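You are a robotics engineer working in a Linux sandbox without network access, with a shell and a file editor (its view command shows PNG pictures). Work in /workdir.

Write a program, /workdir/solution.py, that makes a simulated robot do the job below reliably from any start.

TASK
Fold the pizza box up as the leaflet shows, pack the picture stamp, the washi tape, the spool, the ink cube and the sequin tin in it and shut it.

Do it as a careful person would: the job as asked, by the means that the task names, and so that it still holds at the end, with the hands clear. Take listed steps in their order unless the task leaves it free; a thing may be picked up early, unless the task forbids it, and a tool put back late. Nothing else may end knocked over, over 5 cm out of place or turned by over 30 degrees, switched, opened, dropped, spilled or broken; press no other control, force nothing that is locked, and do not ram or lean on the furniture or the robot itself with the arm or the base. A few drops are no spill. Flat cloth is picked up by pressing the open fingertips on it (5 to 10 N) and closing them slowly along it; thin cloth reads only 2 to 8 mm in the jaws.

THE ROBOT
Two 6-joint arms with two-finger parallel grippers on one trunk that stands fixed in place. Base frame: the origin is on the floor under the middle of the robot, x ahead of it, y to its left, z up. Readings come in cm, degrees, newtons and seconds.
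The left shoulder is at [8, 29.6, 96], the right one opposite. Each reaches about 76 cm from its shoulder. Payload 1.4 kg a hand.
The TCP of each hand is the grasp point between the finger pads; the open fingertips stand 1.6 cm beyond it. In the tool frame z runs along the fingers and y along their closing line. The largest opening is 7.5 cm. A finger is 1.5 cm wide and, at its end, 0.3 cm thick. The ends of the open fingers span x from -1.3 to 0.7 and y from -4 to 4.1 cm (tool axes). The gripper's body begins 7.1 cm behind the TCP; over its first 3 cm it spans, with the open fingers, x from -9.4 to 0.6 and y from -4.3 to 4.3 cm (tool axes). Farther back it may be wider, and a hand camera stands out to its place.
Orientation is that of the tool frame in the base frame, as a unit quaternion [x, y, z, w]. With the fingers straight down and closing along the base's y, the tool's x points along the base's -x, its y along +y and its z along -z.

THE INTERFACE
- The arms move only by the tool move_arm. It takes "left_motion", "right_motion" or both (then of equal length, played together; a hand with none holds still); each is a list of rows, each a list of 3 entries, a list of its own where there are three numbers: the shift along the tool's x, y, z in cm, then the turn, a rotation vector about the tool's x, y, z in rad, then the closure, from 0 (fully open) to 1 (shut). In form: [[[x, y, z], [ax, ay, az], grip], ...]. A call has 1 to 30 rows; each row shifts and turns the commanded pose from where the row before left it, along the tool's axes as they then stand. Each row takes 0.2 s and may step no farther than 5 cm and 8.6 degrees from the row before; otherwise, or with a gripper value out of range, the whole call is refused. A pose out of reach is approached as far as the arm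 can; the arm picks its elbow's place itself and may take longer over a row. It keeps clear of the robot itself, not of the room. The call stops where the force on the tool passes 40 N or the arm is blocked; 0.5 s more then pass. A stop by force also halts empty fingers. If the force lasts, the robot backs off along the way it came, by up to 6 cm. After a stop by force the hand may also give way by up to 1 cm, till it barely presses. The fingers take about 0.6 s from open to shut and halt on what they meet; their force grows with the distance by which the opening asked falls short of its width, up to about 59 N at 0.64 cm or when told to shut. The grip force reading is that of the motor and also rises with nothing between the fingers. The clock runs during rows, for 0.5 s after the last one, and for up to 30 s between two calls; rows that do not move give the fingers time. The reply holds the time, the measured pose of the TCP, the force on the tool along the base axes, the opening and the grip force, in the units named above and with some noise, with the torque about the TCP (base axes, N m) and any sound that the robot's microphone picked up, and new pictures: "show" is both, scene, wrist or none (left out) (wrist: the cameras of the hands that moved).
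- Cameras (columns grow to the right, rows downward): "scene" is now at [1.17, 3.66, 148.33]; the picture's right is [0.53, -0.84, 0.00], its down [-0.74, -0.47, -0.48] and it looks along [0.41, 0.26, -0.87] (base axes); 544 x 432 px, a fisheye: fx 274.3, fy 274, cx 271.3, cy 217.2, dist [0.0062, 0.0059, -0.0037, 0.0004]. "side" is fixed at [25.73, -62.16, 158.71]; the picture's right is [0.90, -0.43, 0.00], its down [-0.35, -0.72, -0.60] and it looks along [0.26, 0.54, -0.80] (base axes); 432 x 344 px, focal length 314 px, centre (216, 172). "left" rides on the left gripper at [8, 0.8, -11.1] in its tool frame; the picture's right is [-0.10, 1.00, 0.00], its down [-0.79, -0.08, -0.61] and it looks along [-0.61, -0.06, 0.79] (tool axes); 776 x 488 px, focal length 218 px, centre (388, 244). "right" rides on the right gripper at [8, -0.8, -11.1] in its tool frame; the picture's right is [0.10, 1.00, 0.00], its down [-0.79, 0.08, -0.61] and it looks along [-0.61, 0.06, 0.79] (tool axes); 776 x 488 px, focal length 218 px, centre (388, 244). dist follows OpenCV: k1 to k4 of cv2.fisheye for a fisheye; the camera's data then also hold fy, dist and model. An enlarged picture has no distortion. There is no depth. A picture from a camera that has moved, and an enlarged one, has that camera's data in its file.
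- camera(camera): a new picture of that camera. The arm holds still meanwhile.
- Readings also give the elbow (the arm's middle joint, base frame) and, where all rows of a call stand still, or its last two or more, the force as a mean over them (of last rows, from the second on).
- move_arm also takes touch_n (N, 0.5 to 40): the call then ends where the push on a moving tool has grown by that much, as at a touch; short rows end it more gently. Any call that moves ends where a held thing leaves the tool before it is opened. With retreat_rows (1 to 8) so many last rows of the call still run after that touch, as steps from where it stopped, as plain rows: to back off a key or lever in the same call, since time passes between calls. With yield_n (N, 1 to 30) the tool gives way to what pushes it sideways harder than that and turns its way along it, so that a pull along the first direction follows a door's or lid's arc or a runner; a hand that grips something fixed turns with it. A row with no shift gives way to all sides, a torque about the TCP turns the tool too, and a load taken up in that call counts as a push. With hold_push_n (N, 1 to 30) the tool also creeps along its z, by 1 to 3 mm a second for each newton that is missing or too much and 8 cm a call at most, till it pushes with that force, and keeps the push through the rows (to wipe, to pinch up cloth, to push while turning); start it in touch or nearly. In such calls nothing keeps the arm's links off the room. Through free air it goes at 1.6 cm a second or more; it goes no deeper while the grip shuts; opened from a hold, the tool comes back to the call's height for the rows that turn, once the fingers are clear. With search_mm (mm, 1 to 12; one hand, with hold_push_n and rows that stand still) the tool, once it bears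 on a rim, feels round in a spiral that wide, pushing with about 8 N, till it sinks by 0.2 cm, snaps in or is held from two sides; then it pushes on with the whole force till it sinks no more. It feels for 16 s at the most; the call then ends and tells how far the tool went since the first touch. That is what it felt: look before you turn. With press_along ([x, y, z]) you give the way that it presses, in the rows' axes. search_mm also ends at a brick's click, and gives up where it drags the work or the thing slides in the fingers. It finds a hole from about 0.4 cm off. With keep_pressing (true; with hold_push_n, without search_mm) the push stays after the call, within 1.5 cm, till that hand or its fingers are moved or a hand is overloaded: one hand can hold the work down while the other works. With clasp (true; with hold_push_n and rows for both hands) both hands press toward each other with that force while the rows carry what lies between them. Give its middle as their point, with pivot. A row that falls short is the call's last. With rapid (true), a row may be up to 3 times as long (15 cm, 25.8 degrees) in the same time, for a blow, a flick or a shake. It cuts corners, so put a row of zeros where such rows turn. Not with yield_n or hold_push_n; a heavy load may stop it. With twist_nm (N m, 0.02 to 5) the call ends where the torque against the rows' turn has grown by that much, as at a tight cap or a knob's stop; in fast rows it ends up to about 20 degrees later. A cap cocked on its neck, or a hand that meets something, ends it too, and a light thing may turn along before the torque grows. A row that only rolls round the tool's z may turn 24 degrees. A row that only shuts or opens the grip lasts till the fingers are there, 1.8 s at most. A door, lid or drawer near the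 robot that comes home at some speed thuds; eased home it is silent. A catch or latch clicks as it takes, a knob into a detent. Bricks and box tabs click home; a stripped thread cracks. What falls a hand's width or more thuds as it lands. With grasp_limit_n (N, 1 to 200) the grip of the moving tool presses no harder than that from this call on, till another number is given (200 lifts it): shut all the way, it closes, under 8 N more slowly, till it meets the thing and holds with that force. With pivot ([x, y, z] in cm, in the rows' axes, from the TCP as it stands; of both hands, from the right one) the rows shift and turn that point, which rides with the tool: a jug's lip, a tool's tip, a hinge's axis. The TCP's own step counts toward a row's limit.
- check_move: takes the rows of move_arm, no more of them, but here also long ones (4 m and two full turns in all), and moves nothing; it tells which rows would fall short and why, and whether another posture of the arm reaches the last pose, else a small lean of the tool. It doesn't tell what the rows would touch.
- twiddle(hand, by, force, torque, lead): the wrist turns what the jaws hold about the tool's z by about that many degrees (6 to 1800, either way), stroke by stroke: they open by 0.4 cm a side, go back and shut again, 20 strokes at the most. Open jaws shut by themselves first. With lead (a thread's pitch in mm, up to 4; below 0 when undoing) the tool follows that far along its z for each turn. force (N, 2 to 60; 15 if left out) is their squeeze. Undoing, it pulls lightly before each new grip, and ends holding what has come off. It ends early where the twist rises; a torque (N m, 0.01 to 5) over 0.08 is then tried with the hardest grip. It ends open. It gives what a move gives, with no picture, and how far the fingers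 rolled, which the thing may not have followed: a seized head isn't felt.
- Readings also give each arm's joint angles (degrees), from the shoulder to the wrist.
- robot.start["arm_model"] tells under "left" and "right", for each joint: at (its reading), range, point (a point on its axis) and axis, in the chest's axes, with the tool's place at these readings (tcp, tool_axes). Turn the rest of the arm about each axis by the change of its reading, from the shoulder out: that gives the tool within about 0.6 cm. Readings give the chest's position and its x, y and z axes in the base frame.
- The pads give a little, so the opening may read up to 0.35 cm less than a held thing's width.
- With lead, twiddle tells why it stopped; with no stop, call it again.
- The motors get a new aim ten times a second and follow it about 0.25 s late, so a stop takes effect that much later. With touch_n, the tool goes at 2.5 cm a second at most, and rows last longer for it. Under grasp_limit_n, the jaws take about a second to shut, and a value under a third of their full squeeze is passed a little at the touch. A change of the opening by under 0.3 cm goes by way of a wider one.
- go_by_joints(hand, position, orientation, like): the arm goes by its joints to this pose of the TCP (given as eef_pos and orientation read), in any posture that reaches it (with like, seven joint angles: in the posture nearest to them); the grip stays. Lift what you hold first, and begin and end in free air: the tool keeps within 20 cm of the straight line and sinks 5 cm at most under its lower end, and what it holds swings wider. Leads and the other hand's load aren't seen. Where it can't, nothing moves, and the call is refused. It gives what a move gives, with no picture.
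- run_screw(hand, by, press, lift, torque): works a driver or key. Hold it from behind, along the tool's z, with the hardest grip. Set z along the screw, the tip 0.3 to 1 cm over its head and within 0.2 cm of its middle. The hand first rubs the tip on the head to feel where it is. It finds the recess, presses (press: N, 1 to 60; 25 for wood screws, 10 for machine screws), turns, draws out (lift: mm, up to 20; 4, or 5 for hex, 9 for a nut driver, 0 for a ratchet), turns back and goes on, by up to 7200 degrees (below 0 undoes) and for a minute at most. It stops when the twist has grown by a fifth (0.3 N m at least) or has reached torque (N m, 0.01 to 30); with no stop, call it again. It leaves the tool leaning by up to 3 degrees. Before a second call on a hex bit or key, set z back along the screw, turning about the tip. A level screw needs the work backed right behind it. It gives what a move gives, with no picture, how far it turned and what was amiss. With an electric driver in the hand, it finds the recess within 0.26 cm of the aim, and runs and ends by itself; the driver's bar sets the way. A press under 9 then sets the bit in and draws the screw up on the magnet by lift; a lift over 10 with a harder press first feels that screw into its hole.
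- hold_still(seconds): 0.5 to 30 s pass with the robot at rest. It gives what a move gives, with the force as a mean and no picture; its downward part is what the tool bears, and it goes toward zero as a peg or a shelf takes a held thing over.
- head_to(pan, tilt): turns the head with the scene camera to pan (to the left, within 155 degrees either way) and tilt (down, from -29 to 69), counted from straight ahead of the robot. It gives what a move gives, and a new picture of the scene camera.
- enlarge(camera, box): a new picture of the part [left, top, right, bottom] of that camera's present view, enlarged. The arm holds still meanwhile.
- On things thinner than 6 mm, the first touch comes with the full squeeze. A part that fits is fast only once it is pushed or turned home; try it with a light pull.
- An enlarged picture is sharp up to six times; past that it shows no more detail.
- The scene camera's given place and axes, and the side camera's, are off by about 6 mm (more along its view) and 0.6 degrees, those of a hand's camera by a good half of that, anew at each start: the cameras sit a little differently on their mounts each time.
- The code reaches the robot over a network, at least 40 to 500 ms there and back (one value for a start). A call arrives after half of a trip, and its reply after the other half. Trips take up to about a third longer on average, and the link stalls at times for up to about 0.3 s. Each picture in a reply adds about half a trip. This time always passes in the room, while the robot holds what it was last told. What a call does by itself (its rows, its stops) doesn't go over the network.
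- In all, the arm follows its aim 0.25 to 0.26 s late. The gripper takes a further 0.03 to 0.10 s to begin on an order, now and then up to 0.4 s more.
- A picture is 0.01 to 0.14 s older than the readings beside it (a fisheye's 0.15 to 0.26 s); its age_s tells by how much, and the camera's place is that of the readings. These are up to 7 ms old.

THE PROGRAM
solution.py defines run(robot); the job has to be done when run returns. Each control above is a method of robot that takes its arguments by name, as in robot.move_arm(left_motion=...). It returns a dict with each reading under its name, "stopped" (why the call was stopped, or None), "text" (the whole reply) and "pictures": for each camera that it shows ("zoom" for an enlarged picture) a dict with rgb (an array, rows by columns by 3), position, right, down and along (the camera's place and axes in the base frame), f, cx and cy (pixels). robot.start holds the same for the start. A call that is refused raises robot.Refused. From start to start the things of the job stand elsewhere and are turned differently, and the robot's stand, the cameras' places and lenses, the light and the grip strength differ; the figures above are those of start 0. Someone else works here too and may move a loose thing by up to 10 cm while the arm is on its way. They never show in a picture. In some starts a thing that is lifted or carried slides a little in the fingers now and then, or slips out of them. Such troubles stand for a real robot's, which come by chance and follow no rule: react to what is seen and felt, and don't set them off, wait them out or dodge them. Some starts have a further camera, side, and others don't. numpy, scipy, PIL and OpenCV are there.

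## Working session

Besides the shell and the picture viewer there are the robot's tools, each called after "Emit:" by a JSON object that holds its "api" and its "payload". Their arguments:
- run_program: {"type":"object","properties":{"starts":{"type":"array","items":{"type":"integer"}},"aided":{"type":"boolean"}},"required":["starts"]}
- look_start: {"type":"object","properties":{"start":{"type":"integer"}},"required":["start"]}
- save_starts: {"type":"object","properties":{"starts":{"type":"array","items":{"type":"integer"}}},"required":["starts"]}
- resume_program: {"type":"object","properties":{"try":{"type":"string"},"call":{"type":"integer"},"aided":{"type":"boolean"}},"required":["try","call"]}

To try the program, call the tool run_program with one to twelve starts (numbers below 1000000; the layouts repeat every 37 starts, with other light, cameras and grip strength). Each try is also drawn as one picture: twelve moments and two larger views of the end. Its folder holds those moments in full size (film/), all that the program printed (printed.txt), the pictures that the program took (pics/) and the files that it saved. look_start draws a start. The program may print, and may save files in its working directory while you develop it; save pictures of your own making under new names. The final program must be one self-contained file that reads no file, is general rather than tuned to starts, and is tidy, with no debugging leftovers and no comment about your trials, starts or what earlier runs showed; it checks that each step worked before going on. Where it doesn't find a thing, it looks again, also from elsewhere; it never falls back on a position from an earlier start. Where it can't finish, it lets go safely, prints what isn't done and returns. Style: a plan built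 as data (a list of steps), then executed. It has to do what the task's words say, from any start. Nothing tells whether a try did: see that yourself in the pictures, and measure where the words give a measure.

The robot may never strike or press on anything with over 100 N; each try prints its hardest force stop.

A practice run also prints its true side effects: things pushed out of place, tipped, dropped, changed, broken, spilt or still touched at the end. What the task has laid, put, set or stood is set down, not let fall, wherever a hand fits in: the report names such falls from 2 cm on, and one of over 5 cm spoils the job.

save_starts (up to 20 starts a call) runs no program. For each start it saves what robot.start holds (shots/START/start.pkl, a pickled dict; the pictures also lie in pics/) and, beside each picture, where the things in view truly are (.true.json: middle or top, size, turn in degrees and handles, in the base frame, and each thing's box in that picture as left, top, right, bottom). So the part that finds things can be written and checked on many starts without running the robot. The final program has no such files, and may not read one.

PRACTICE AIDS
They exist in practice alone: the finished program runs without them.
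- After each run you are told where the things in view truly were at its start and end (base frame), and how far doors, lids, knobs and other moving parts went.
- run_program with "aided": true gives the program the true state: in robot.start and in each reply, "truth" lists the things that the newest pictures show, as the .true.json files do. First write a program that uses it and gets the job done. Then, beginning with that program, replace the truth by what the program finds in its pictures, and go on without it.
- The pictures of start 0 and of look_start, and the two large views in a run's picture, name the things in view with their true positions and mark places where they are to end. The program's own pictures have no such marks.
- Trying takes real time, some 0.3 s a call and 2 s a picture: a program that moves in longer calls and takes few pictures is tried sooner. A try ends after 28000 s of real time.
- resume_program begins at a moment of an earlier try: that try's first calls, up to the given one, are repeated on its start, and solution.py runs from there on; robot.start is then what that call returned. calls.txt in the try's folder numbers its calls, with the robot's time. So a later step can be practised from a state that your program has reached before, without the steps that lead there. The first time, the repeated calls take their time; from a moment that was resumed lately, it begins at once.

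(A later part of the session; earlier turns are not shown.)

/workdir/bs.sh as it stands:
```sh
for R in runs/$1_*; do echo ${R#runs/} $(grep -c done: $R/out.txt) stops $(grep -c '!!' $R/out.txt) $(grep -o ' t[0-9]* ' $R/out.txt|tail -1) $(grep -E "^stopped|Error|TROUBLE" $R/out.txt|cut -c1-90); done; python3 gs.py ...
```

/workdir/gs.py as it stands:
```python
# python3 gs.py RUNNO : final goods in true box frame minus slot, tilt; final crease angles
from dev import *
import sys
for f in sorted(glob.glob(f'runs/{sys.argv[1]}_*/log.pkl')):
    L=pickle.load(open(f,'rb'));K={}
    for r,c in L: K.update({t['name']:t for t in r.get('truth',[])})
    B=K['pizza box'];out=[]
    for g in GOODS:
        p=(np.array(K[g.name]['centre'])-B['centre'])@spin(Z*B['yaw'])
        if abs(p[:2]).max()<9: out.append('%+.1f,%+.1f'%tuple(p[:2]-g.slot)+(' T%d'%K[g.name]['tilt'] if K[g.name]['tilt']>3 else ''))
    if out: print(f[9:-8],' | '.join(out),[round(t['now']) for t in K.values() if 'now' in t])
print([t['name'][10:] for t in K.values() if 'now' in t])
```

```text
truly, at the start (base frame, cm): pizza box middle [48.3, -25.4, 74.1], turned -157.0 degrees; picture stamp middle [49.6, 21.0, 75.9], turned -161.0 degrees; pizza box inside top [48.4, -25.6, 74.3], turned -157.0 degrees; washi tape middle [51.8, 12.0, 75.7], turned -167.0 degrees; spool middle [43.6, 14.9, 76.3], turned -167.0 degrees; ink cube middle [41.3, 24.2, 75.8], turned -176.0 degrees; sequin tin middle [47.6, 30.0, 75.9], turned -167.0 degrees; pizza box right front ear middle [34.1, -19.2, 74.1], turned to -0.0 degrees (shut 90.0, open 0.0); pizza box inner wall middle [41.7, -9.8, 74.1], turned to -0.0 degrees (shut 90.0, open 0.0); pizza box wall top middle [42.8, -12.4, 74.1], turned to -0.0 degrees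 (shut 90.0, open 0.0); pizza box front wall middle [44.0, -15.1, 74.1], turned to -0.0 degrees (shut 90.0, open 0.0); pizza box right side middle [38.5, -29.6, 74.1], turned to -0.0 degrees (shut 90.0, open 0.0); pizza box left front ear middle [53.8, -10.9, 74.1], turned to -0.0 degrees (shut 90.0, open 0.0); goods board middle [46.3, 20.2, 74.4], turned -167.0 degrees; pizza box left side middle [58.2, -21.3, 74.1], turned to -0.0 degrees (shut 90.0, open 0.0); pizza box right back ear middle [42.8, -39.9, 74.1], turned to 0.0 degrees (shut 90.0, open 0.0)
truly, at the end (base frame, cm): pizza box middle [40.5, -13.5, 74.1], turned -168.0 degrees; picture stamp middle [38.3, -17.8, 75.4], turned 102.0 degrees; pizza box inside top [40.6, -13.6, 74.3], turned -168.0 degrees; washi tape middle [44.7, -18.5, 75.2], turned -110.0 degrees; spool middle [43.3, -12.8, 75.8], turned 131.0 degrees; ink cube middle [42.9, -8.7, 75.3], turned 101.0 degrees; sequin tin middle [37.3, -11.6, 75.4], turned 117.0 degrees; pizza box right back ear middle [37.1, -22.8, 76.7], turned to 89.4 degrees (shut 90.0, open 0.0); pizza box back wall middle [42.4, -22.0, 76.7], turned to 87.6 degrees (shut 90.0, open 0.0); pizza box right lid wing middle [33.3, -15.5, 77.1], turned to 96.5 degrees (shut 90.0, open 0.0); pizza box left back ear middle [47.5, -20.5, 76.7], turned to 89.6 degrees (shut 90.0, open 0.0); pizza box right side middle [32.5, -15.2, 76.7], turned to 89.5 degrees (shut 90.0, open 0.0); goods board middle [46.3, 20.2, 74.4], turned -167.0 degrees; pizza box lid middle [40.7, -14.2, 79.1], turned to 93.7 degrees (shut 90.0, open 0.0); pizza box left lid wing middle [48.1, -12.3, 77.1], turned to 90.1 degrees (shut 90.0, open 0.0); pizza box left side middle [48.5, -11.7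, 76.7], turned to 89.5 degrees (shut 90.0, open 0.0)
truly, parts that move: pizza box right front ear turns from 90 (shut) to 0 (open) degrees: -0 at the start, -46.8 to 156.3 on the way, 89.6 at the end; pizza box inner wall turns from 90 (shut) to 0 (open) degrees: -0 at the start, -0 to 110.3 on the way, 92 at the end; pizza box wall top turns from 90 (shut) to 0 (open) degrees: -0 at the start, -0.3 to 97.7 on the way, 88.5 at the end; pizza box front wall turns from 90 (shut) to 0 (open) degrees: -0 at the start, -4.5 to 90.5 on the way, 89.5 at the end; pizza box right side turns from 90 (shut) to 0 (open) degrees: -0 at the start, -0 to 153.3 on the way, 89.5 at the end; pizza box left front ear turns from 90 (shut) to 0 (open) degrees: -0 at the start, -31.9 to 150 on the way, 89.6 at the end; pizza box left side turns from 90 (shut) to 0 (open) degrees: -0 at the start, -0 to 149.4 on the way, 89.5 at the end; pizza box right back ear turns from 90 (shut) to 0 (open) degrees: 0 at the start, -47.2 to 162.9 on the way, 89.4 at the end

start 319: the program ran to its end; ended at 1514 s after 695 calls; force stops 0; side effects: none; picture: runs/109_start319/film.png
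truly, at the start (base frame, cm): pizza box middle [46.3, -16.4, 74.1], turned -15.0 degrees; picture stamp middle [50.3, 31.0, 75.9], turned -68.0 degrees; pizza box inside top [46.3, -16.3, 74.3], turned -15.0 degrees; washi tape middle [59.1, 33.7, 75.7], turned -74.0 degrees; spool middle [56.7, 25.3, 76.3], turned -74.0 degrees; ink cube middle [47.6, 22.5, 75.8], turned -83.0 degrees; sequin tin middle [41.5, 28.4, 75.9], turned -74.0 degrees; pizza box left back ear middle [38.8, -2.9, 74.1], turned to 0.0 degrees (shut 90.0, open 0.0); pizza box left side middle [35.9, -13.7, 74.1], turned to -0.0 degrees (shut 90.0, open 0.0); pizza box left lid wing middle [42.5, 7.6, 74.1], turned to 0.0 degrees (shut 90.0, open 0.0); pizza box back wall middle [49.1, -5.5, 74.1], turned to -0.0 degrees (shut 90.0, open 0.0); pizza box left front ear middle [33.1, -24.6, 74.1], turned to -0.0 degrees (shut 90.0, open 0.0); pizza box lid middle [51.8, 4.8, 74.1], turned to 0.0 degrees (shut 90.0, open 0.0); goods board middle [51.3, 27.7, 74.4], turned -74.0 degrees; pizza box lid flap middle [54.4, 14.7, 74.1], turned to 0.0 degrees (shut 90.0, open 0.0); pizza box front wall middle [43.5, -27.3, 74.1], turned to -0.0 degrees (shut 90.0, open 0.0)
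truly, at the end (base frame, cm): pizza box middle [47.8, -12.0, 74.1], turned 16.0 degrees; picture stamp middle [49.5, -7.3, 75.4], turned -74.0 degrees; pizza box inside top [47.7, -11.9, 74.3], turned 16.0 degrees; washi tape middle [43.6, -8.1, 75.2], turned -148.0 degrees; spool middle [45.5, -13.0, 75.8], turned -146.0 degrees; ink cube middle [46.1, -17.4, 75.3], turned -161.0 degrees; sequin tin middle [51.7, -13.7, 75.4], turned -116.0 degrees; pizza box left front ear middle [45.1, -21.5, 76.7], turned to 89.6 degrees (shut 90.0, open 0.0); goods board middle [51.3, 27.7, 74.4], turned -74.0 degrees; pizza box wall top middle [50.1, -20.0, 79.3], turned to 89.4 degrees (shut 90.0, open 0.0); pizza box front wall middle [50.2, -20.4, 76.7], turned to 89.5 degrees (shut 90.0, open 0.0); pizza box left side middle [39.9, -14.3, 76.7], turned to 89.4 degrees (shut 90.0, open 0.0); pizza box inner wall middle [50.0, -19.7, 76.7], turned to 91.1 degrees (shut 90.0, open 0.0); pizza box left lid wing middle [40.3, -13.8, 77.1], turned to 91.5 degrees (shut 90.0, open 0.0); pizza box lid flap middle [49.9, -19.3, 76.9], turned to 84.9 degrees (shut 90.0, open 0.0); pizza box lid middle [47.6, -11.3, 79.1], turned to 93.4 degrees (shut 90.0, open 0.0)
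truly, parts that move: pizza box left back ear turns from 90 (shut) to 0 (open) degrees: 0 at the start, -29.7 to 162.2 on the way, 90.4 at the end; pizza box left side turns from 90 (shut) to 0 (open) degrees: -0 at the start, -0 to 148.7 on the way, 89.4 at the end; pizza box left lid wing turns from 90 (shut) to 0 (open) degrees: 0 at the start, 0 to 154.9 on the way, 91.5 at the end; pizza box back wall turns from 90 (shut) to 0 (open) degrees: -0 at the start, -2.1 to 90.6 on the way, 88.3 at the end; pizza box left front ear turns from 90 (shut) to 0 (open) degrees: -0 at the start, -29.2 to 155.8 on the way, 89.6 at the end; pizza box lid turns from 90 (shut) to 0 (open) degrees: 0 at the start, -1.1 to 93.5 on the way, 93.4 at the end; pizza box lid flap turns from 90 (shut) to 0 (open) degrees: 0 at the start, 0 to 113.6 on the way, 84.9 at the end; pizza box front wall turns from 90 (shut) to 0 (open) degrees: -0 at the start, -0.2 to 90.5 on the way, 89.5 at the end

start 320: the program ran to its end; ended at 1846 s after 750 calls; force stops 1, the hardest at 40 N; side effects: none; picture: runs/109_start320/film.png
truly, at the start (base frame, cm): pizza box middle [46.1, -7.9, 74.1], turned 142.0 degrees; picture stamp middle [43.8, 28.6, 75.9], turned -139.0 degrees; pizza box inside top [46.0, -8.0, 74.3], turned 142.0 degrees; washi tape middle [49.2, 21.1, 75.7], turned -145.0 degrees; spool middle [40.5, 20.6, 76.3], turned -145.0 degrees; ink cube middle [34.8, 28.4, 75.8], turned -154.0 degrees; sequin tin middle [38.5, 36.1, 75.9], turned -145.0 degrees; goods board middle [41.0, 26.6, 74.4], turned -145.0 degrees; pizza box right back ear middle [30.8, -10.0, 74.1], turned to 0.0 degrees (shut 90.0, open 0.0); pizza box right side middle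 [37.7, -1.2, 74.1], turned to -0.0 degrees (shut 90.0, open 0.0); pizza box right lid wing middle [24.7, -19.3, 74.1], turned to 0.0 degrees (shut 90.0, open 0.0); pizza box back wall middle [39.1, -16.7, 74.1], turned to -0.0 degrees (shut 90.0, open 0.0); pizza box right front ear middle [44.6, 7.6, 74.1], turned to -0.0 degrees (shut 90.0, open 0.0); pizza box lid middle [32.5, -25.1, 74.1], turned to 0.0 degrees (shut 90.0, open 0.0); pizza box front wall middle [53.0, 1.0, 74.1], turned to -0.0 degrees (shut 90.0, open 0.0); pizza box left back ear middle [47.6, -23.3, 74.1], turned to 0.0 degrees (shut 90.0, open 0.0)
truly, at the end (base frame, cm): pizza box middle [34.7, -14.1, 74.1], turned -174.0 degrees; picture stamp middle [32.1, -17.9, 75.4], turned 96.0 degrees; pizza box inside top [34.7, -14.3, 74.3], turned -174.0 degrees; washi tape middle [38.2, -18.8, 75.2], turned 146.0 degrees; spool middle [37.3, -13.0, 75.8], turned 146.0 degrees; ink cube middle [37.3, -8.7, 75.3], turned 95.0 degrees; sequin tin middle [31.5, -11.4, 75.4], turned 118.0 degrees; pizza box right back ear middle [30.3, -23.0, 76.7], turned to 89.5 degrees (shut 90.0, open 0.0); pizza box back wall middle [35.6, -22.8, 76.7], turned to 87.6 degrees (shut 90.0, open 0.0); goods board middle [41.0, 26.6, 74.4], turned -145.0 degrees; pizza box left back ear middle [40.8, -21.9, 76.7], turned to 89.4 degrees (shut 90.0, open 0.0); pizza box lid middle [34.8, -14.8, 79.1], turned to 93.5 degrees (shut 90.0, open 0.0); pizza box right lid wing middle [27.3, -15.3, 77.1], turned to 96.0 degrees (shut 90.0, open 0.0); pizza box right side middle [26.6, -15.0, 76.7], turned to 89.8 degrees (shut 90.0, open 0.0); pizza box left lid wing middle [42.4, -13.7, 77.1], turned to 90.0 degrees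 (shut 90.0, open 0.0); pizza box left side middle [42.8, -13.3, 76.7], turned to 89.5 degrees (shut 90.0, open 0.0)
truly, parts that move: pizza box right back ear turns from 90 (shut) to 0 (open) degrees: 0 at the start, -59.8 to 162.4 on the way, 89.5 at the end; pizza box right side turns from 90 (shut) to 0 (open) degrees: -0 at the start, -0 to 156.7 on the way, 89.8 at the end; pizza box right lid wing turns from 90 (shut) to 0 (open) degrees: 0 at the start, 0 to 162.2 on the way, 96 at the end; pizza box back wall turns from 90 (shut) to 0 (open) degrees: -0 at the start, -1.6 to 90.5 on the way, 87.6 at the end; pizza box right front ear turns from 90 (shut) to 0 (open) degrees: -0 at the start, -59.4 to 156 on the way, 89.6 at the end; pizza box lid turns from 90 (shut) to 0 (open) degrees: 0 at the start, -1.4 to 93.6 on the way, 93.5 at the end; pizza box front wall turns from 90 (shut) to 0 (open) degrees: -0 at the start, -2.2 to 90.5 on the way, 89.5 at the end; pizza box left back ear turns from 90 (shut) to 0 (open) degrees: 0 at the start, -27.8 to 153.1 on the way, 89.4 at the end

start 321: the program ran to its end; ended at 1970 s after 970 calls; force stops 0; side effects: none; picture: runs/109_start321/film.png
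truly, at the start (base frame, cm): pizza box middle [49.9, -13.6, 74.1], turned 177.0 degrees; picture stamp middle [52.2, 21.4, 75.9], turned 41.0 degrees; pizza box inside top [49.9, -13.8, 74.3], turned 177.0 degrees; washi tape middle [46.7, 28.8, 75.7], turned 35.0 degrees; spool middle [55.4, 29.4, 76.3], turned 35.0 degrees; ink cube middle [61.1, 21.6, 75.8], turned 26.0 degrees; sequin tin middle [57.5, 13.9, 75.9], turned 35.0 degrees; pizza box right side middle [39.2, -13.1, 74.1], turned to -0.0 degrees (shut 90.0, open 0.0); pizza box right front ear middle [39.8, -1.9, 74.1], turned to -0.0 degrees (shut 90.0, open 0.0); pizza box right back ear middle [38.7, -24.3, 74.1], turned to 0.0 degrees (shut 90.0, open 0.0); pizza box front wall middle [50.5, -2.4, 74.1], turned to -0.0 degrees (shut 90.0, open 0.0); pizza box wall top middle [50.6, 0.5, 74.1], turned to -0.0 degrees (shut 90.0, open 0.0); pizza box inner wall middle [50.7, 3.3, 74.1], turned to -0.0 degrees (shut 90.0, open 0.0); pizza box back wall middle [49.4, -24.8, 74.1], turned to -0.0 degrees (shut 90.0, open 0.0); pizza box right lid wing middle [39.2, -35.4, 74.1], turned to 0.0 degrees (shut 90.0, open 0.0); pizza box left side middle [60.7, -14.1, 74.1], turned to -0.0 degrees (shut 90.0, open 0.0)
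truly, at the end (base frame, cm): pizza box middle [44.5, -0.8, 74.1], turned 177.0 degrees; picture stamp middle [41.1, -4.3, 75.4], turned -93.0 degrees; pizza box inside top [44.5, -1.0, 74.3], turned 177.0 degrees; washi tape middle [47.2, -6.3, 75.2], turned -30.0 degrees; spool middle [47.2, -1.6, 75.8], turned -61.0 degrees; ink cube middle [47.8, 2.7, 75.3], turned -92.0 degrees; sequin tin middle [41.7, 2.3, 75.4], turned -45.0 degrees; pizza box right back ear middle [38.8, -8.9, 76.7], turned to 89.5 degrees (shut 90.0, open 0.0); pizza box back wall middle [44.1, -9.6, 76.7], turned to 87.6 degrees (shut 90.0, open 0.0); goods board middle [55.0, 23.4, 74.4], turned 35.0 degrees; pizza box left back ear middle [49.5, -9.4, 76.7], turned to 89.4 degrees (shut 90.0, open 0.0); pizza box right front ear middle [39.7, 7.8, 76.7], turned to 89.6 degrees (shut 90.0, open 0.0); pizza box wall top middle [44.9, 7.5, 79.3], turned to 88.5 degrees (shut 90.0, open 0.0); pizza box front wall middle [45.0, 7.9, 76.7], turned to 89.4 degrees (shut 90.0, open 0.0); pizza box inner wall middle [44.9, 7.2, 76.8], turned to 90.7 degrees (shut 90.0, open 0.0); pizza box lid middle [44.5, -1.5, 79.0], turned to 94.0 degrees (shut 90.0, open 0.0)
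truly, parts that move: pizza box right side turns from 90 (shut) to 0 (open) degrees: -0 at the start, -0 to 150 on the way, 89.5 at the end; pizza box right front ear turns from 90 (shut) to 0 (open) degrees: -0 at the start, -34.6 to 155.3 on the way, 89.6 at the end; pizza box right back ear turns from 90 (shut) to 0 (open) degrees: 0 at the start, -35.1 to 162.1 on the way, 89.5 at the end; pizza box front wall turns from 90 (shut) to 0 (open) degrees: -0 at the start, -6 to 90.5 on the way, 89.4 at the end; pizza box wall top turns from 90 (shut) to 0 (open) degrees: -0 at the start, -0.2 to 96.7 on the way, 88.5 at the end; pizza box inner wall turns from 90 (shut) to 0 (open) degrees: -0 at the start, -0.3 to 108.8 on the way, 90.7 at the end; pizza box back wall turns from 90 (shut) to 0 (open) degrees: -0 at the start, -1.6 to 90.5 on the way, 87.6 at the end; pizza box right lid wing turns from 90 (shut) to 0 (open) degrees: 0 at the start, -10.1 to 162.7 on the way, 89.6 at the end

start 322: the program ran to its end; ended at 1959 s after 818 calls; force stops 1, the hardest at 40 N; side effects: none; picture: runs/109_start322/film.png
truly, at the start (base frame, cm): pizza box middle [44.4, -19.8, 74.1], turned 163.0 degrees; picture stamp middle [48.5, 16.5, 75.9], turned -59.0 degrees; pizza box inside top [44.4, -19.9, 74.3], turned 163.0 degrees; washi tape middle [56.8, 20.5, 75.7], turned -65.0 degrees; spool middle [55.7, 11.9, 76.3], turned -65.0 degrees; ink cube middle [47.0, 7.7, 75.8], turned -74.0 degrees; sequin tin middle [40.1, 12.6, 75.9], turned -65.0 degrees; pizza box right front ear middle [37.4, -5.9, 74.1], turned to -0.0 degrees (shut 90.0, open 0.0); pizza box right side middle [34.2, -16.7, 74.1], turned to -0.0 degrees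 (shut 90.0, open 0.0); pizza box right back ear middle [31.0, -27.4, 74.1], turned to 0.0 degrees (shut 90.0, open 0.0); pizza box front wall middle [47.6, -9.0, 74.1], turned to -0.0 degrees (shut 90.0, open 0.0); pizza box wall top middle [48.5, -6.2, 74.1], turned to -0.0 degrees (shut 90.0, open 0.0); pizza box inner wall middle [49.3, -3.5, 74.1], turned to -0.0 degrees (shut 90.0, open 0.0); pizza box back wall middle [41.2, -30.5, 74.1], turned to -0.0 degrees (shut 90.0, open 0.0); pizza box right lid wing middle [28.8, -38.4, 74.1], turned to 0.0 degrees (shut 90.0, open 0.0); goods board middle [49.9, 13.4, 74.4], turned -65.0 degrees
truly, at the end (base frame, cm): pizza box middle [40.6, -10.5, 74.1], turned -168.0 degrees; picture stamp middle [38.4, -14.8, 75.4], turned -78.0 degrees; pizza box inside top [40.7, -10.6, 74.3], turned -168.0 degrees; washi tape middle [44.7, -15.3, 75.2], turned -127.0 degrees; spool middle [43.5, -10.7, 75.8], turned -9.0 degrees; ink cube middle [42.9, -5.9, 75.3], turned 101.0 degrees; sequin tin middle [37.4, -8.8, 75.4], turned -8.0 degrees; pizza box right back ear middle [37.1, -19.7, 76.7], turned to 89.4 degrees (shut 90.0, open 0.0); pizza box back wall middle [42.4, -19.0, 76.7], turned to 87.6 degrees (shut 90.0, open 0.0); pizza box left back ear middle [47.6, -17.5, 76.7], turned to 89.4 degrees (shut 90.0, open 0.0); pizza box right lid wing middle [33.2, -12.5, 77.1], turned to 89.2 degrees (shut 90.0, open 0.0); pizza box right side middle [32.6, -12.2, 76.7], turned to 89.5 degrees (shut 90.0, open 0.0); pizza box lid middle [40.8, -11.2, 79.1], turned to 93.6 degrees (shut 90.0, open 0.0); goods board middle [49.9, 13.4, 74.4], turned -65.0 degrees; pizza box left lid wing middle [48.0, -9.3, 77.1], turned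 to 97.9 degrees (shut 90.0, open 0.0); pizza box left side middle [48.6, -8.8, 76.7], turned to 89.6 degrees (shut 90.0, open 0.0)
truly, parts that move: pizza box right front ear turns from 90 (shut) to 0 (open) degrees: -0 at the start, -38 to 155.7 on the way, 89.6 at the end; pizza box right side turns from 90 (shut) to 0 (open) degrees: -0 at the start, -0 to 150.8 on the way, 89.5 at the end; pizza box right back ear turns from 90 (shut) to 0 (open) degrees: 0 at the start, -38.4 to 162.3 on the way, 89.4 at the end; pizza box front wall turns from 90 (shut) to 0 (open) degrees: -0 at the start, -1.4 to 90.5 on the way, 89.5 at the end; pizza box wall top turns from 90 (shut) to 0 (open) degrees: -0 at the start, -0.1 to 97.2 on the way, 87.9 at the end; pizza box inner wall turns from 90 (shut) to 0 (open) degrees: -0 at the start, -0.3 to 108.5 on the way, 92.6 at the end; pizza box back wall turns from 90 (shut) to 0 (open) degrees: -0 at the start, -3.5 to 90.6 on the way, 87.6 at the end; pizza box right lid wing turns from 90 (shut) to 0 (open) degrees: 0 at the start, -4.8 to 159.8 on the way, 89.2 at the end

start 323: the program ran to its end; ended at 1596 s after 779 calls; force stops 2, the hardest at 40 N; side effects: none; picture: runs/109_start323/film.png
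truly, at the start (base frame, cm): pizza box middle [39.0, -29.2, 74.1], turned -9.0 degrees; picture stamp middle [43.1, 23.3, 75.9], turned 64.0 degrees; pizza box inside top [39.0, -29.0, 74.3], turned -9.0 degrees; washi tape middle [35.2, 28.0, 75.7], turned 58.0 degrees; spool middle [43.0, 31.8, 76.3], turned 58.0 degrees; ink cube middle [51.3, 27.0, 75.8], turned 49.0 degrees; sequin tin middle [50.9, 18.5, 75.9], turned 58.0 degrees; pizza box left lid wing middle [32.8, -5.7, 74.1], turned to 0.0 degrees (shut 90.0, open 0.0); pizza box left back ear middle [30.1, -16.5, 74.1], turned to 0.0 degrees (shut 90.0, open 0.0); goods board middle [44.9, 26.2, 74.4], turned 58.0 degrees; pizza box lid middle [42.3, -7.5, 74.1], turned to 0.0 degrees (shut 90.0, open 0.0); pizza box lid flap middle [43.8, 2.6, 74.1], turned to 0.0 degrees (shut 90.0, open 0.0); pizza box back wall middle [40.7, -18.1, 74.1], turned to -0.0 degrees (shut 90.0, open 0.0); pizza box left side middle [28.4, -27.6, 74.1], turned to -0.0 degrees (shut 90.0, open 0.0); pizza box right lid wing middle [51.9, -8.6, 74.1], turned to 0.0 degrees (shut 90.0, open 0.0); pizza box right back ear middle [51.3, -19.7, 74.1], turned to 0.0 degrees (shut 90.0, open 0.0)
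truly, at the end (base frame, cm): pizza box middle [40.6, -14.9, 74.1], turned 11.0 degrees; picture stamp middle [42.8, -10.0, 75.4], turned -80.0 degrees; pizza box inside top [40.5, -14.8, 74.3], turned 11.0 degrees; washi tape middle [37.0, -10.7, 75.2], turned 92.0 degrees; spool middle [38.1, -15.5, 75.8], turned 7.0 degrees; ink cube middle [38.4, -19.7, 75.3], turned 12.0 degrees; sequin tin middle [44.5, -16.9, 75.4], turned 21.0 degrees; pizza box left front ear middle [36.9, -24.1, 76.7], turned to 89.6 degrees (shut 90.0, open 0.0); pizza box wall top middle [42.1, -23.1, 79.2], turned to 90.7 degrees (shut 90.0, open 0.0); pizza box front wall middle [42.1, -23.5, 76.7], turned to 89.5 degrees (shut 90.0, open 0.0); pizza box inner wall middle [42.0, -22.8, 76.7], turned to 89.7 degrees (shut 90.0, open 0.0); pizza box lid flap middle [41.9, -22.4, 76.6], turned to 84.1 degrees (shut 90.0, open 0.0); goods board middle [44.9, 26.2, 74.4], turned 58.0 degrees; pizza box right front ear middle [47.2, -22.2, 76.7], turned to 89.6 degrees (shut 90.0, open 0.0); pizza box left side middle [32.5, -16.4, 76.7], turned to 89.6 degrees (shut 90.0, open 0.0); pizza box left lid wing middle [32.9, -15.9, 77.0], turned to 89.5 degrees (shut 90.0, open 0.0)
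truly, parts that move: pizza box left lid wing turns from 90 (shut) to 0 (open) degrees: 0 at the start, 0 to 154.4 on the way, 89.5 at the end; pizza box left back ear turns from 90 (shut) to 0 (open) degrees: 0 at the start, -27.9 to 162.2 on the way, 89.7 at the end; pizza box lid turns from 90 (shut) to 0 (open) degrees: 0 at the start, -1.2 to 94.2 on the way, 94.1 at the end; pizza box lid flap turns from 90 (shut) to 0 (open) degrees: 0 at the start, 0 to 115.2 on the way, 84.1 at the end; pizza box back wall turns from 90 (shut) to 0 (open) degrees: -0 at the start, -2.7 to 90.6 on the way, 87.6 at the end; pizza box left side turns from 90 (shut) to 0 (open) degrees: -0 at the start, -0 to 148.2 on the way, 89.6 at the end; pizza box right lid wing turns from 90 (shut) to 0 (open) degrees: 0 at the start, 0 to 159 on the way, 93.9 at the end; pizza box right back ear turns from 90 (shut) to 0 (open) degrees: 0 at the start, -38.2 to 158.8 on the way, 89.5 at the end
```

```bash
cd /workdir; N=$(ls -dt runs/*|head -1|cut -c6-8); cp -r src src_$N; sh bs.sh $N
```

```text
109_start312 11 stops 2 t2090 stopped, as the lid did not come right in 5 attempts; not done: shut the lid, press the ta
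109_start313 12 stops 4 t2215
109_start314 12 stops 3 t1878
109_start315 12 stops 6 t1881
109_start316 12 stops 2 t1696
109_start317 12 stops 1 t1740
109_start318 12 stops 4 t1828
109_start319 12 stops 2 t1508
109_start320 12 stops 2 t1840
109_start321 12 stops 3 t1964
109_start322 12 stops 5 t1952
109_start323 12 stops 5 t1591
start312 -0.5,-0.7 | -0.2,+0.0 | -0.3,+0.2 | -0.2,-2.4 | -0.1,-0.1 [90, 89, 90, 82, 97, 89, 50, 90, 89, 90, 54, 44, 90, 89]
start313 +0.1,-0.6 | -0.0,-0.3 | -0.2,-0.9 | +0.1,+0.1 | +0.0,-0.0 [90, 90, 90, 86, 94, 90, 88, 90, 90, 94, 84, 97, 89, 90]
start314 -0.2,+0.5 | -0.2,+0.0 | +0.1,+0.6 | +0.1,-0.3 | +0.1,-0.1 [90, 90, 89, 92, 90, 90, 90, 88, 90, 94, 84, 91, 89, 90]
start315 +0.1,-0.9 | -0.1,-0.2 | +0.0,-0.1 | +0.1,-0.7 | -0.1,-0.3 [90, 96, 95, 88, 90, 84, 90, 90, 90, 88, 90, 92, 90, 91]
start316 -0.2,+0.3 | -0.2,+0.5 | -0.1,+0.1 | -0.1,-0.1 | +0.0,-0.2 [90, 88, 93, 90, 89, 90, 89, 88, 89, 92, 93, 85, 90, 89]
start317 -0.3,+0.3 | -0.3,+1.1 | -0.2,+0.3 | +0.1,-0.2 | -0.0,-0.7 [90, 90, 87, 89, 94, 90, 89, 89, 88, 90, 94, 85, 98, 89]
start318 -0.3,+0.1 | -0.3,-0.2 | -0.2,+0.6 | -0.3,-0.1 | -0.1,-0.2 [90, 92, 88, 90, 90, 90, 90, 89, 96, 88, 94, 90, 90, 85]
start319 -0.1,-0.5 | +0.1,-0.4 | -0.1,-0.2 | +0.3,-0.3 | -0.2,+0.1 [90, 89, 92, 88, 90, 93, 85, 90, 91, 89, 90, 89, 90, 90]
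start320 -0.2,-0.8 | -0.1,-0.9 | -0.1,-0.1 | -0.1,-0.6 | -0.1,-0.4 [90, 90, 96, 88, 90, 94, 90, 89, 85, 90, 90, 88, 92, 90]
start321 -0.1,+0.6 | -0.1,+0.6 | -0.1,+0.2 | -0.0,-0.5 | +0.1,-0.2 [90, 90, 90, 89, 88, 91, 88, 90, 89, 86, 94, 97, 89, 90]
start322 -0.2,+0.2 | -0.2,+0.7 | -0.1,+0.4 | -0.2,+0.1 | -0.1,-0.2 [90, 90, 89, 90, 88, 93, 88, 89, 94, 85, 98, 89, 90, 90]
start323 -0.1,-0.0 | +0.0,-0.2 | +0.2,-0.3 | +0.4,-0.3 | -0.0,+0.5 [90, 90, 94, 84, 88, 90, 94, 90, 90, 91, 90, 90, 90, 90]
['left lid wing', 'left back ear', 'lid', 'lid flap', 'back wall', 'left side', 'right lid wing', 'right back ear', 'left front ear', 'wall top', 'front wall', 'inner wall', 'right front ear', 'right side']
```

```bash
cd /workdir; tail -n 80 runs/109_start312/out.txt | cut -c1-220
```

```text
 spot 638 spool [54.5 12.1 74.8] [-1.1  1.1]
 spot 640 spool [54.4 12.2 74.8] [-1.2  1.2]
 sight l (array([ 0.2, -0.1, -0.2]), 32)
 L85 c645/537 t1318 l m0.8 top 90!=83 Lfear 82!=90
 L86 c650/541 t1329 l m0.9 top 90!=83 Lfear 83!=90
 spot 651 spool [47.  -7.6 74.3] [-0.7  0.7]
 spot 653 sequin tin [66.3 24.  74.8] [-0.   1.7]
 spot 655 sequin tin [65.9 24.3 74.8] [-0.4  2. ]
 sight l (array([ 0.3, -0. , -0.3]), 30)
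 L87 c660/547 t1352 l m0.8 top 90!=83 Lfear 84!=90
 L88 c665/551 t1364 l m0.9 top 90!=83
 spot 666 sequin tin [42.  -3.5 74.3] [-0.8  0.6]
 spot 668 picture stamp [62.8 14.9 74.8] [-0.9  1.5]
 spot 670 picture stamp [64.1 14.8 74.8] [0.4 1.4]
 sight l (array([-1.1,  0.2,  1. ]), 26)
 L89 c675/557 t1383 l m1.0 top 90!=83
 L90 c680/561 t1394 l m0.9 top 90!=83
 spot 681 picture stamp [ 40.6 -10.7  74.3] [-0.8  0.6]
shift left ('right side', 0, 1, 0, 0) [ 44.  -7. 173.] [ 42.  -7. 183.]
 L91 c683/562 t1399 l m0.8 top 90!=83
 spot 689 washi tape [60.8  5.9 74.8] [-0.6  1.4]
 spot 691 washi tape [60.7  5.8 74.8] [-0.7  1.3]
 sight l (array([ 0.1, -0.1, -0.1]), 32)
 L92 c696/572 t1424 l m0.9 x 43 yaw 182 top 90!=83
 L93 c701/576 t1435 l m0.9 Rside 91 top 90!=83
 spot 702 washi tape [ 45.8 -12.3  74.3] [-0.5  0.8]
done: pack the goods
done: set right any that have shifted
 L94 c704/577 t1439 l m0.9 top 90!=83
 L95 c707/579 t1448 r m0.8 top 90!=83
 L96 c715/586 t1474 r m0.9 back 14 top 90!=82
done: raise the back wall
 L97 c717/587 t1482 r m0.9 top 90!=82
 L98 c723/592 t1504 l m0.8 back 89 lid 59 Rwing 92 top 91!=82
 L99 c726/594 t1527 l m0.9 y -6 lid 63 Rfear 84 top 91!=82
 L100 c730/597 t1539 l m0.9 lid 73 flap 88 top 92!=82 Rfear 84!=90
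 L101 c732/598 t1550 l m0.9 flap 105 top 92!=82 Rfear 83!=90
 L102 c739/604 t1566 l m0.9 lid 77 flap 85 top 92!=82
 L103 c744/608 t1596 l m0.9 y -4 back 51 lid 54 flap 34 top 92!=82 Rfear 83!=90
 L104 c746/609 t1606 l m0.9 top 92!=82 Rfear 83!=90
 L105 c748/610 t1610 r m0.8 top 92!=82 Rfear 83!=90
 L106 c752/613 t1622 l m0.9 back 84 lid 66 top 92!=82 Rfear 82!=90
 L107 c755/615 t1642 l m0.9 back 89 flap 37 top 92!=82
 L108 c759/618 t1658 l m0.8 lid 79 flap 49 Rwing 88 top 91!=82 Lfear 83!=90
 L109 c761/619 t1672 l m0.8 flap 52!=45 top 91!=82 Lfear 84!=90
 L110 c763/620 t1684 l m0.8 flap 53 flap 53!=44 top 91!=82
 L111 c765/621 t1695 l m0.8 y -6 flap 51!=44 top 91!=82
 L112 c767/622 t1707 l m0.8 lid 83 flap 55!=44 top 93!=82 Lfear 83!=90
 L113 c771/625 t1725 l m0.9 y -5 back 52 lid 53 flap 44 top 92!=82 Lfear 83!=90 Rfear 82!=90
 L114 c773/626 t1739 l m0.9 top 92!=82 Rfear 82!=90 Lfear 83!=90
 L115 c775/627 t1741 r m0.8 top 92!=82 Rfear 82!=90 Lfear 83!=90
 L116 c779/630 t1754 l m0.9 back 85 lid 66 top 92!=82 Lfear 83!=90 Rfear 82!=90
 L117 c782/632 t1771 l m0.8 back 89 lid 63 top 92!=82
 L118 c786/635 t1785 l m0.8 lid 78 flap 54 flap 54!=47 top 91!=82 Rfear 83!=90
 L119 c788/636 t1796 l m0.8 flap 46 top 91!=82 Rfear 83!=90
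 L120 c790/637 t1806 l m0.8 lid 82 Rwing 91 top 91!=82 Lfear 83!=90
 L121 c792/638 t1816 l m0.8 y -6 flap 52 flap 52!=45 top 92!=82 Lfear 83!=90
 L122 c794/639 t1826 l m0.7 inner 98 flap 52!=44 top 93!=82 Lfear 83!=90
 L123 c798/642 t1843 l m1.0 y -5 back 51 lid 53 flap 44 Lwing 91 top 92!=82 Lfear 83!=90 Rfear 82!=90
 L124 c800/643 t1855 l m0.9 top 92!=82 Lfear 83!=90 Rfear 82!=90
 L125 c802/644 t1857 r m0.9 top 92!=82 Lfear 83!=90 Rfear 82!=90
 L126 c806/647 t1871 l m0.9 x 42 back 84 lid 66 top 92!=82 Lfear 83!=90 Rfear 82!=90
 L127 c809/649 t1888 l m0.9 lid 71 lid 71!=64 top 92!=82
 L128 c813/652 t1902 l m0.8 back 89 lid 77 flap 53 top 92!=82 Lfear 83!=90
 L129 c815/653 t1915 l m0.8 lid 81 flap 49 top 92!=82 Lfear 83!=90
 L130 c817/654 t1925 l m0.8 flap 55 flap 55!=45 top 92!=82 Lfear 83!=90
 L131 c819/655 t1935 l m0.8 y -6 flap 47 top 91!=82 Lfear 83!=90
 L132 c821/656 t1946 l m0.8 top 91!=82 Lfear 83!=90
 L133 c825/659 t1963 l m0.9 y -4 back 52 lid 53 flap 44 top 92!=82 Lfear 83!=90 Rfear 82!=90
 L134 c827/660 t1977 l m0.9 top 92!=82 Rfear 82!=90 Lfear 83!=90
 L135 c829/661 t1979 r m0.9 top 92!=82 Rfear 82!=90 Lfear 83!=90
 L136 c833/664 t1992 l m0.9 back 84 lid 67 top 92!=82 Lfear 83!=90 Rfear 82!=90
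 L137 c836/666 t2010 l m0.8 back 89 lid 64 top 92!=82
 L138 c840/669 t2024 l m0.8 lid 79 flap 47 top 91!=82 Lfear 83!=90
 L139 c842/670 t2036 l m0.8 top 91!=82 Lfear 83!=90
 L140 c844/671 t2047 l m0.8 top 92!=82 Lfear 82!=90
 L141 c846/672 t2059 l m0.8 top 91!=82 Lfear 82!=90
 L142 c848/673 t2071 l m0.7 y -2 front 85 back 76 lid 90 back 76!=87 lid 90!=80 top 91!=82 Lfear 83!=90
 L143 c852/676 t2090 l m0.9 y -3 back 51 lid 54 flap 44 top 92!=82 Lfear 83!=90 Rfear 83!=90
stopped, as the lid did not come right in 5 attempts; not done: shut the lid, press the tabs home
```

```bash
cd /workdir; cat src/h_lid.py
```

```text
# The lid.


def swung(box, swing, bent=0.0):
    """The box with its lid swung up from the table by this angle, shared out as the two creases take it."""
    lid = max(bent, np.interp(swing, (12, 50, 100, 190), (0, 10, 10, 100)))
    return box.but({"back": swing - lid, "lid": lid})


def swing_of(box):
    return box["back"] + box["lid"]


class LiftLid(Task):
    """Lifts the lid and the back wall off the table by a wing, which pivots between the fingertips."""

    name = "back wall"
    HIGHEST = 54

    def done(self, job):
        return swing_of(job.box) > 8

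    def grip(self, box, key, swing, z=0.0, width=0.0):
        hand, flip, pitch = key
        tip = swung(box, swing).point(7.69 if hand == "right" else -7.69, 25, 2.6, "lid")
        return tip + Z * z, Pinch(box, f"{hand} wing", 0, flip, pitch, 0).upright, width

    def ways(self, box):
        ways, now = [], swing_of(box)
        for key in product(("right", "left"), (1, -1), (0, 12, 25, 35)):
            poses = [self.grip(box, key, now, 6, WIDEST), *(self.grip(box, key, s) for s in (now, 30, self.HIGHEST))]
            if not clashes(raised_edges(swung(box, self.HIGHEST), f"{key[0]} wing"), poses[-1]):
                ways.append(Way(key, poses, 0.1 * key[2]))
        return steadied(ways, clamps(box, (0, 22, 36)))

    def attempt(self, job, arm, key):
        box, body, now, rest = job.box, job.body, swing_of(job.box), 20
        body.move(arm, self.grip(box, key, now, 4, 3), self.grip(box, key, now, 0, 3), grasp_limit_n=200)
        body.move(arm, *[self.grip(box, key, now)] * 8, grasp_limit_n=9)
        body.move(arm, *(self.grip(box, key, swing) for swing in np.linspace(now, self.HIGHEST, 7)), pace=0.8)
        body.wait(8)
        body.move(arm, *(self.grip(box, key, swing) for swing in np.linspace(self.HIGHEST, rest, 6)), pace=1)
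        body.move(arm, *[self.grip(box, key, rest, 0, 2.5)] * 4, self.grip(box, key, rest, 6, 2.5))
        job.expect({"back": rest - 4, "lid": 0})


class ShutLid(Task):
    """Slips the fingers under the lid's end and swings it over, while the other hand holds the front wall.

    Then one finger keeps the lid down and the other backs the box, and the hand at the front tucks the flap in.
    """

    name = "lid"
    attempts = 5

    def __init__(self):
        self.rest = None

    def done(self, job):
        return swing_of(job.box) > (168 if job.box["flap"] > 80 else 176)

    @staticmethod
    def sprung(box):
        """Whether the lid was bent over before and has sprung back to about upright."""
        return box["lid"] > 25 and swing_of(box) > 78

    @staticmethod
    def righting(box, pinch, back, gap=0.0):
        """The pose that has pushed the back wall this far by the foot of a bent lid."""
        x, z = pinch.place(box.but({"back": back}).point(0, 15.8, -0.2, "lid"))
        return pinch.inner(x + gap, z + gap, -30, 3.5)

    def reaching(self, box, pinch):
        """The poses that bring the fingers behind the lid, wherever it rests."""
        if self.sprung(box):
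            return [self.righting(box, pinch, box["back"], gap) for gap in (6, 2, 0.5)]
        if swing_of(box) > 55:
            x, z = pinch.place(box.point(0, 26.5, 0, "lid"))
            return [pinch.middle(x + gap, z + gap, -42, 0) for gap in (5, 2, 0.5)]
        x, z = pinch.place(box.point(0, 30.07, 0, "lid"))
        flap_edge = box.but({"flap": 52}).point(0, 34.25, 0, "flap")
        beyond, low = max(x + 2, pinch.place(flap_edge)[0] + 1.1), max(0.3, z - 6)
        return [pinch.middle(*at, -42, 0) for at in ((beyond + 0.5, z + 6), (beyond, low), (x - 1.5, low))]

    @staticmethod
    def behind(box, pinch, swing):
        """The pose that has pushed the lid this far."""
        box = swung(box, swing, min(35, box["lid"]))
        if swing < 62:
            x, z = pinch.place(box.point(0, 30.07, 0, "lid"))
            return pinch.middle(x - 3.5 * cos(62) + 0.3, z - 3.5 * sin(62), -42, 0)
        return pinch.middle(*pinch.place(box.point(0, 26.5, -0.2, "lid")), -42, 0)

    @staticmethod
    def rise(swing):
        """How far above the hinge the rear hand's finger meets the lid."""
        return -5.8 * sin(swing) / cos(swing)

    @staticmethod
    def backing(pinch, rise, gap=-0.6):
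        """The pose with one fingertip on the lid and the other behind the back wall."""
        return pinch.outer(CARD / 2 + gap, 0.5 + rise, -37)

    @staticmethod
    def tucking(box, pinch, swing, flap, gap=0.0):
        x, z = pinch.place(swung(box, swing).but({"flap": flap}).point(0, 32.5, -0.3 - gap, "flap"))
        return pinch.middle(x, z, -35, 0)

    @staticmethod
    def stopping(pinch):
        return pinch.outer(0.15, 4.1, -45, 2.3)

    @staticmethod
    def watching(pinch):
        return pinch.middle(7, 12, -35, WIDEST)

    def ways(self, box):
        def poses(pinch):
            return [*self.reaching(box, pinch)[:2], *(self.behind(box, pinch, swing) for swing in (60, 90)),
                    *(self.backing(pinch, rise) for rise in (11, 0))]

        rests = []
        for rest in clamps(box, (0, 22, 36)):
            if rest.key[:2] == ("front", 0):
                pinch = Pinch(box, *rest.key)
                rests.append(rest._replace(poses=[*rest.poses, self.stopping(pinch), self.watching(pinch),
                                                  self.tucking(box, pinch, 171, 105)]))
        return steadied(pinch_ways(box, "back", (0,), poses, NAMES), rests, 5)

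    def approach(self, job, arm, way, rest):
        self.rest, helper = rest.key, job.other(arm)
        if not self.sprung(job.box):
            return super().approach(job, arm, way, rest)
        for hand, pose in ((helper, self.watching(Pinch(job.box, *rest.key))), (arm, job.in_room(way.poses[0]))):
            job.go(hand, pose)
            job.look(hand, views=[None])

    def attempt(self, job, arm, key):
        helper, rest = job.other(arm), self.rest
        try:
            self.tuck(job, arm, helper, rest, *self.swing_over(job, arm, key, helper, rest))
        except Stopped:
            job.expect({"back": 20, "lid": 0}, 3, 6)
        tip, turn = arm.pose()
        away = Pinch(job.box, "back", *key).out
        job.body.move(arm, *((tip + up * Z + out * away, turn, WIDEST) for up, out in ((1.5, 1), (5, 13))), pace=1)
        job.body.move(helper, self.watching(Pinch(job.box, *rest)), pace=1)
        job.expect({"back": 55, "lid": 55, "flap": 65})
        job.expect({"back": 88, "lid": 90, "flap": 90})

    @staticmethod
    def confirm(job, helper, swing, **others):
        """The lid's swing as the front hand sees it."""
        job.expect({"back": 88, "lid": swing - 88, **others})
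        if not job.look(helper, views=[None]) or abs(swing_of(job.box) - swing) > 16:
            raise Stopped
        return swing_of(job.box)

    def swing_over(self, job, arm, key, helper, rest):
        """Brings the lid down to ajar. Tells the rear hand's crease and rise."""
        box, move = job.box, job.body.move
        back, front = Pinch(box, "back", *key), Pinch(box, *rest)
        if self.sprung(box):
            move(helper, front.outer(3, 4.3, -45, 2.3), self.stopping(front), pace=0.8)
            move(arm, *self.reaching(box, back)[1:],
                 *(self.righting(box, back, angle) for angle in np.linspace(box["back"], 90, 6)), pace=0.5)
        else:
            swings = np.linspace(swing_of(box) + 5, max(90, 76 + box["lid"], swing_of(box)), 9)
            move(arm, *self.reaching(box, back)[1:], *(self.behind(box, back, swing) for swing in swings), pace=0.9)
            job.resting = None
            move(helper, *(front.outer(0.15, *pose) for pose in ((3.2, 0, 1.3), (3.6, -4, 3.4), (4.1, -32, 3.4))),
                 self.stopping(front), pace=0.4)
            move(arm, self.backing(back, 11, 0.5), self.backing(back, 6, 1.4), pace=0.6)
        if not move(arm, self.backing(back, 3.6, 1.4), self.backing(back, 3.4, 0.5), pace=0.6):
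            raise Stopped
        rise = 3.4 + 0.85 * (self.rise(150) - self.rise(self.confirm(job, helper, 143)))
        move(arm, self.backing(back, rise, 0.5), self.backing(back, rise, -1), pace=0.4)
        return back, rise

    def tuck(self, job, arm, helper, rest, back, rise):
        """Pushes the flap in till its edge is seen to clear the front wall, and draws it down behind that."""
        body, front = job.body, Pinch(job.box, *rest)
        body.move(helper, front.outer(4.5, 4.5, -45, 2.3), front.middle(4.5, 10, -35, 0))
        swing = self.confirm(job, helper, 155)
        box, front, sunk = job.box, Pinch(job.box, *rest), self.rise(swing) - rise
        body.move(helper, self.tucking(box, front, swing, box["flap"], 2))
        body.move(helper, *(self.tucking(box, front, swing, flap) for flap in np.linspace(box["flap"], 106, 5)), pace=0.5)
        tip, turn, _ = self.tucking(box, front, 159, 110)
        body.move_both({arm: [self.backing(back, self.rise(157) - sunk)], helper: [(tip, turn, 0)]}, pace=0.4)
        for _ in range(5):
            self.confirm(job, helper, 160, flap=98)
            x, z = Pinch(job.box, *rest).place(job.box.point(0, 34.25, 0, "flap"))
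            if x < -1:
                break
            rise = min(6 - z, max(0, z + 2.2 - front.place(tip)[1]))
            tip = tip - front.out * min(1, 0.9 * (x + 1.6)) + Z * np.clip(rise, -1, 1)
            sunk -= 0.35 * (6.4 - z) * (z < 5.9)
            body.move_both({arm: [self.backing(back, self.rise(157) - sunk)], helper: [(tip, turn, 0)]}, pace=0.3)
        else:
            raise Stopped
        tip = tip - Z * min(z - 4, front.place(tip)[1] - 5.2)
        body.move_both({arm: [self.backing(back, self.rise(167) - sunk)], helper: [(tip, turn, 0)]}, pace=0.4)
        for rise in self.rise(168) - sunk - np.arange(0, 1.5, 0.25):
            if not body.move(arm, self.backing(back, rise)) or arm.force[2] > 10:
                break
        tip = tip + 2.5 * front.out + 0.5 * Z
        body.move_both({arm: [self.backing(back, rise - 0.6)], helper: [(tip, turn, 0)]}, pace=0.5)
        body.move(helper, front.middle(2, 9, -35, 0))
        self.confirm(job, helper, 172, flap=95)
        if job.box["flap"] < 80:
            raise Stopped
        body.move(helper, front.middle(-2.8, 9.5, -35, 0), *[front.middle(-2.8, 5.1, -35, 0)] * 8 * PAUSE, pace=0.7)

    def check(self, job, arm, way):
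        job.look(job.other(arm))


class PressRidge(Task):
    """Presses on the front wall, so that its tabs end at the bottom of their slots."""

    name = "front wall"

    def __init__(self):
        self.pressed = False

    def done(self, job):
        if swing_of(job.box) < 155:
            raise Trouble("the lid has sprung open again")
        return self.pressed

    @staticmethod
    def over(box, key, z):
        yaw, lean = key
        return box.point(0, -8.4, z + 0.4 * sin(lean)), hand_turn(box["yaw"] + yaw, lean, box["yaw"] + yaw), WIDEST

    def ways(self, box):
        return [Way(key, [self.over(box, key, z) for z in (12, 5, 0.8)], 0.2 * key[1]) for key in product((90, -90), (0, 12))]

    def attempt(self, job, arm, key):
        box, body = job.box, job.body
        body.move(arm, self.over(box, key, 8), self.over(box, key, 5.9), pace=1)
        body.bear_down(arm, [self.over(box, key, z) for z in np.arange(5.7, 3.3, -0.3)], -20 * Z)
        body.wait(10)
        body.move(arm, self.over(box, key, 7), pace=0.5)
        self.pressed = True
```

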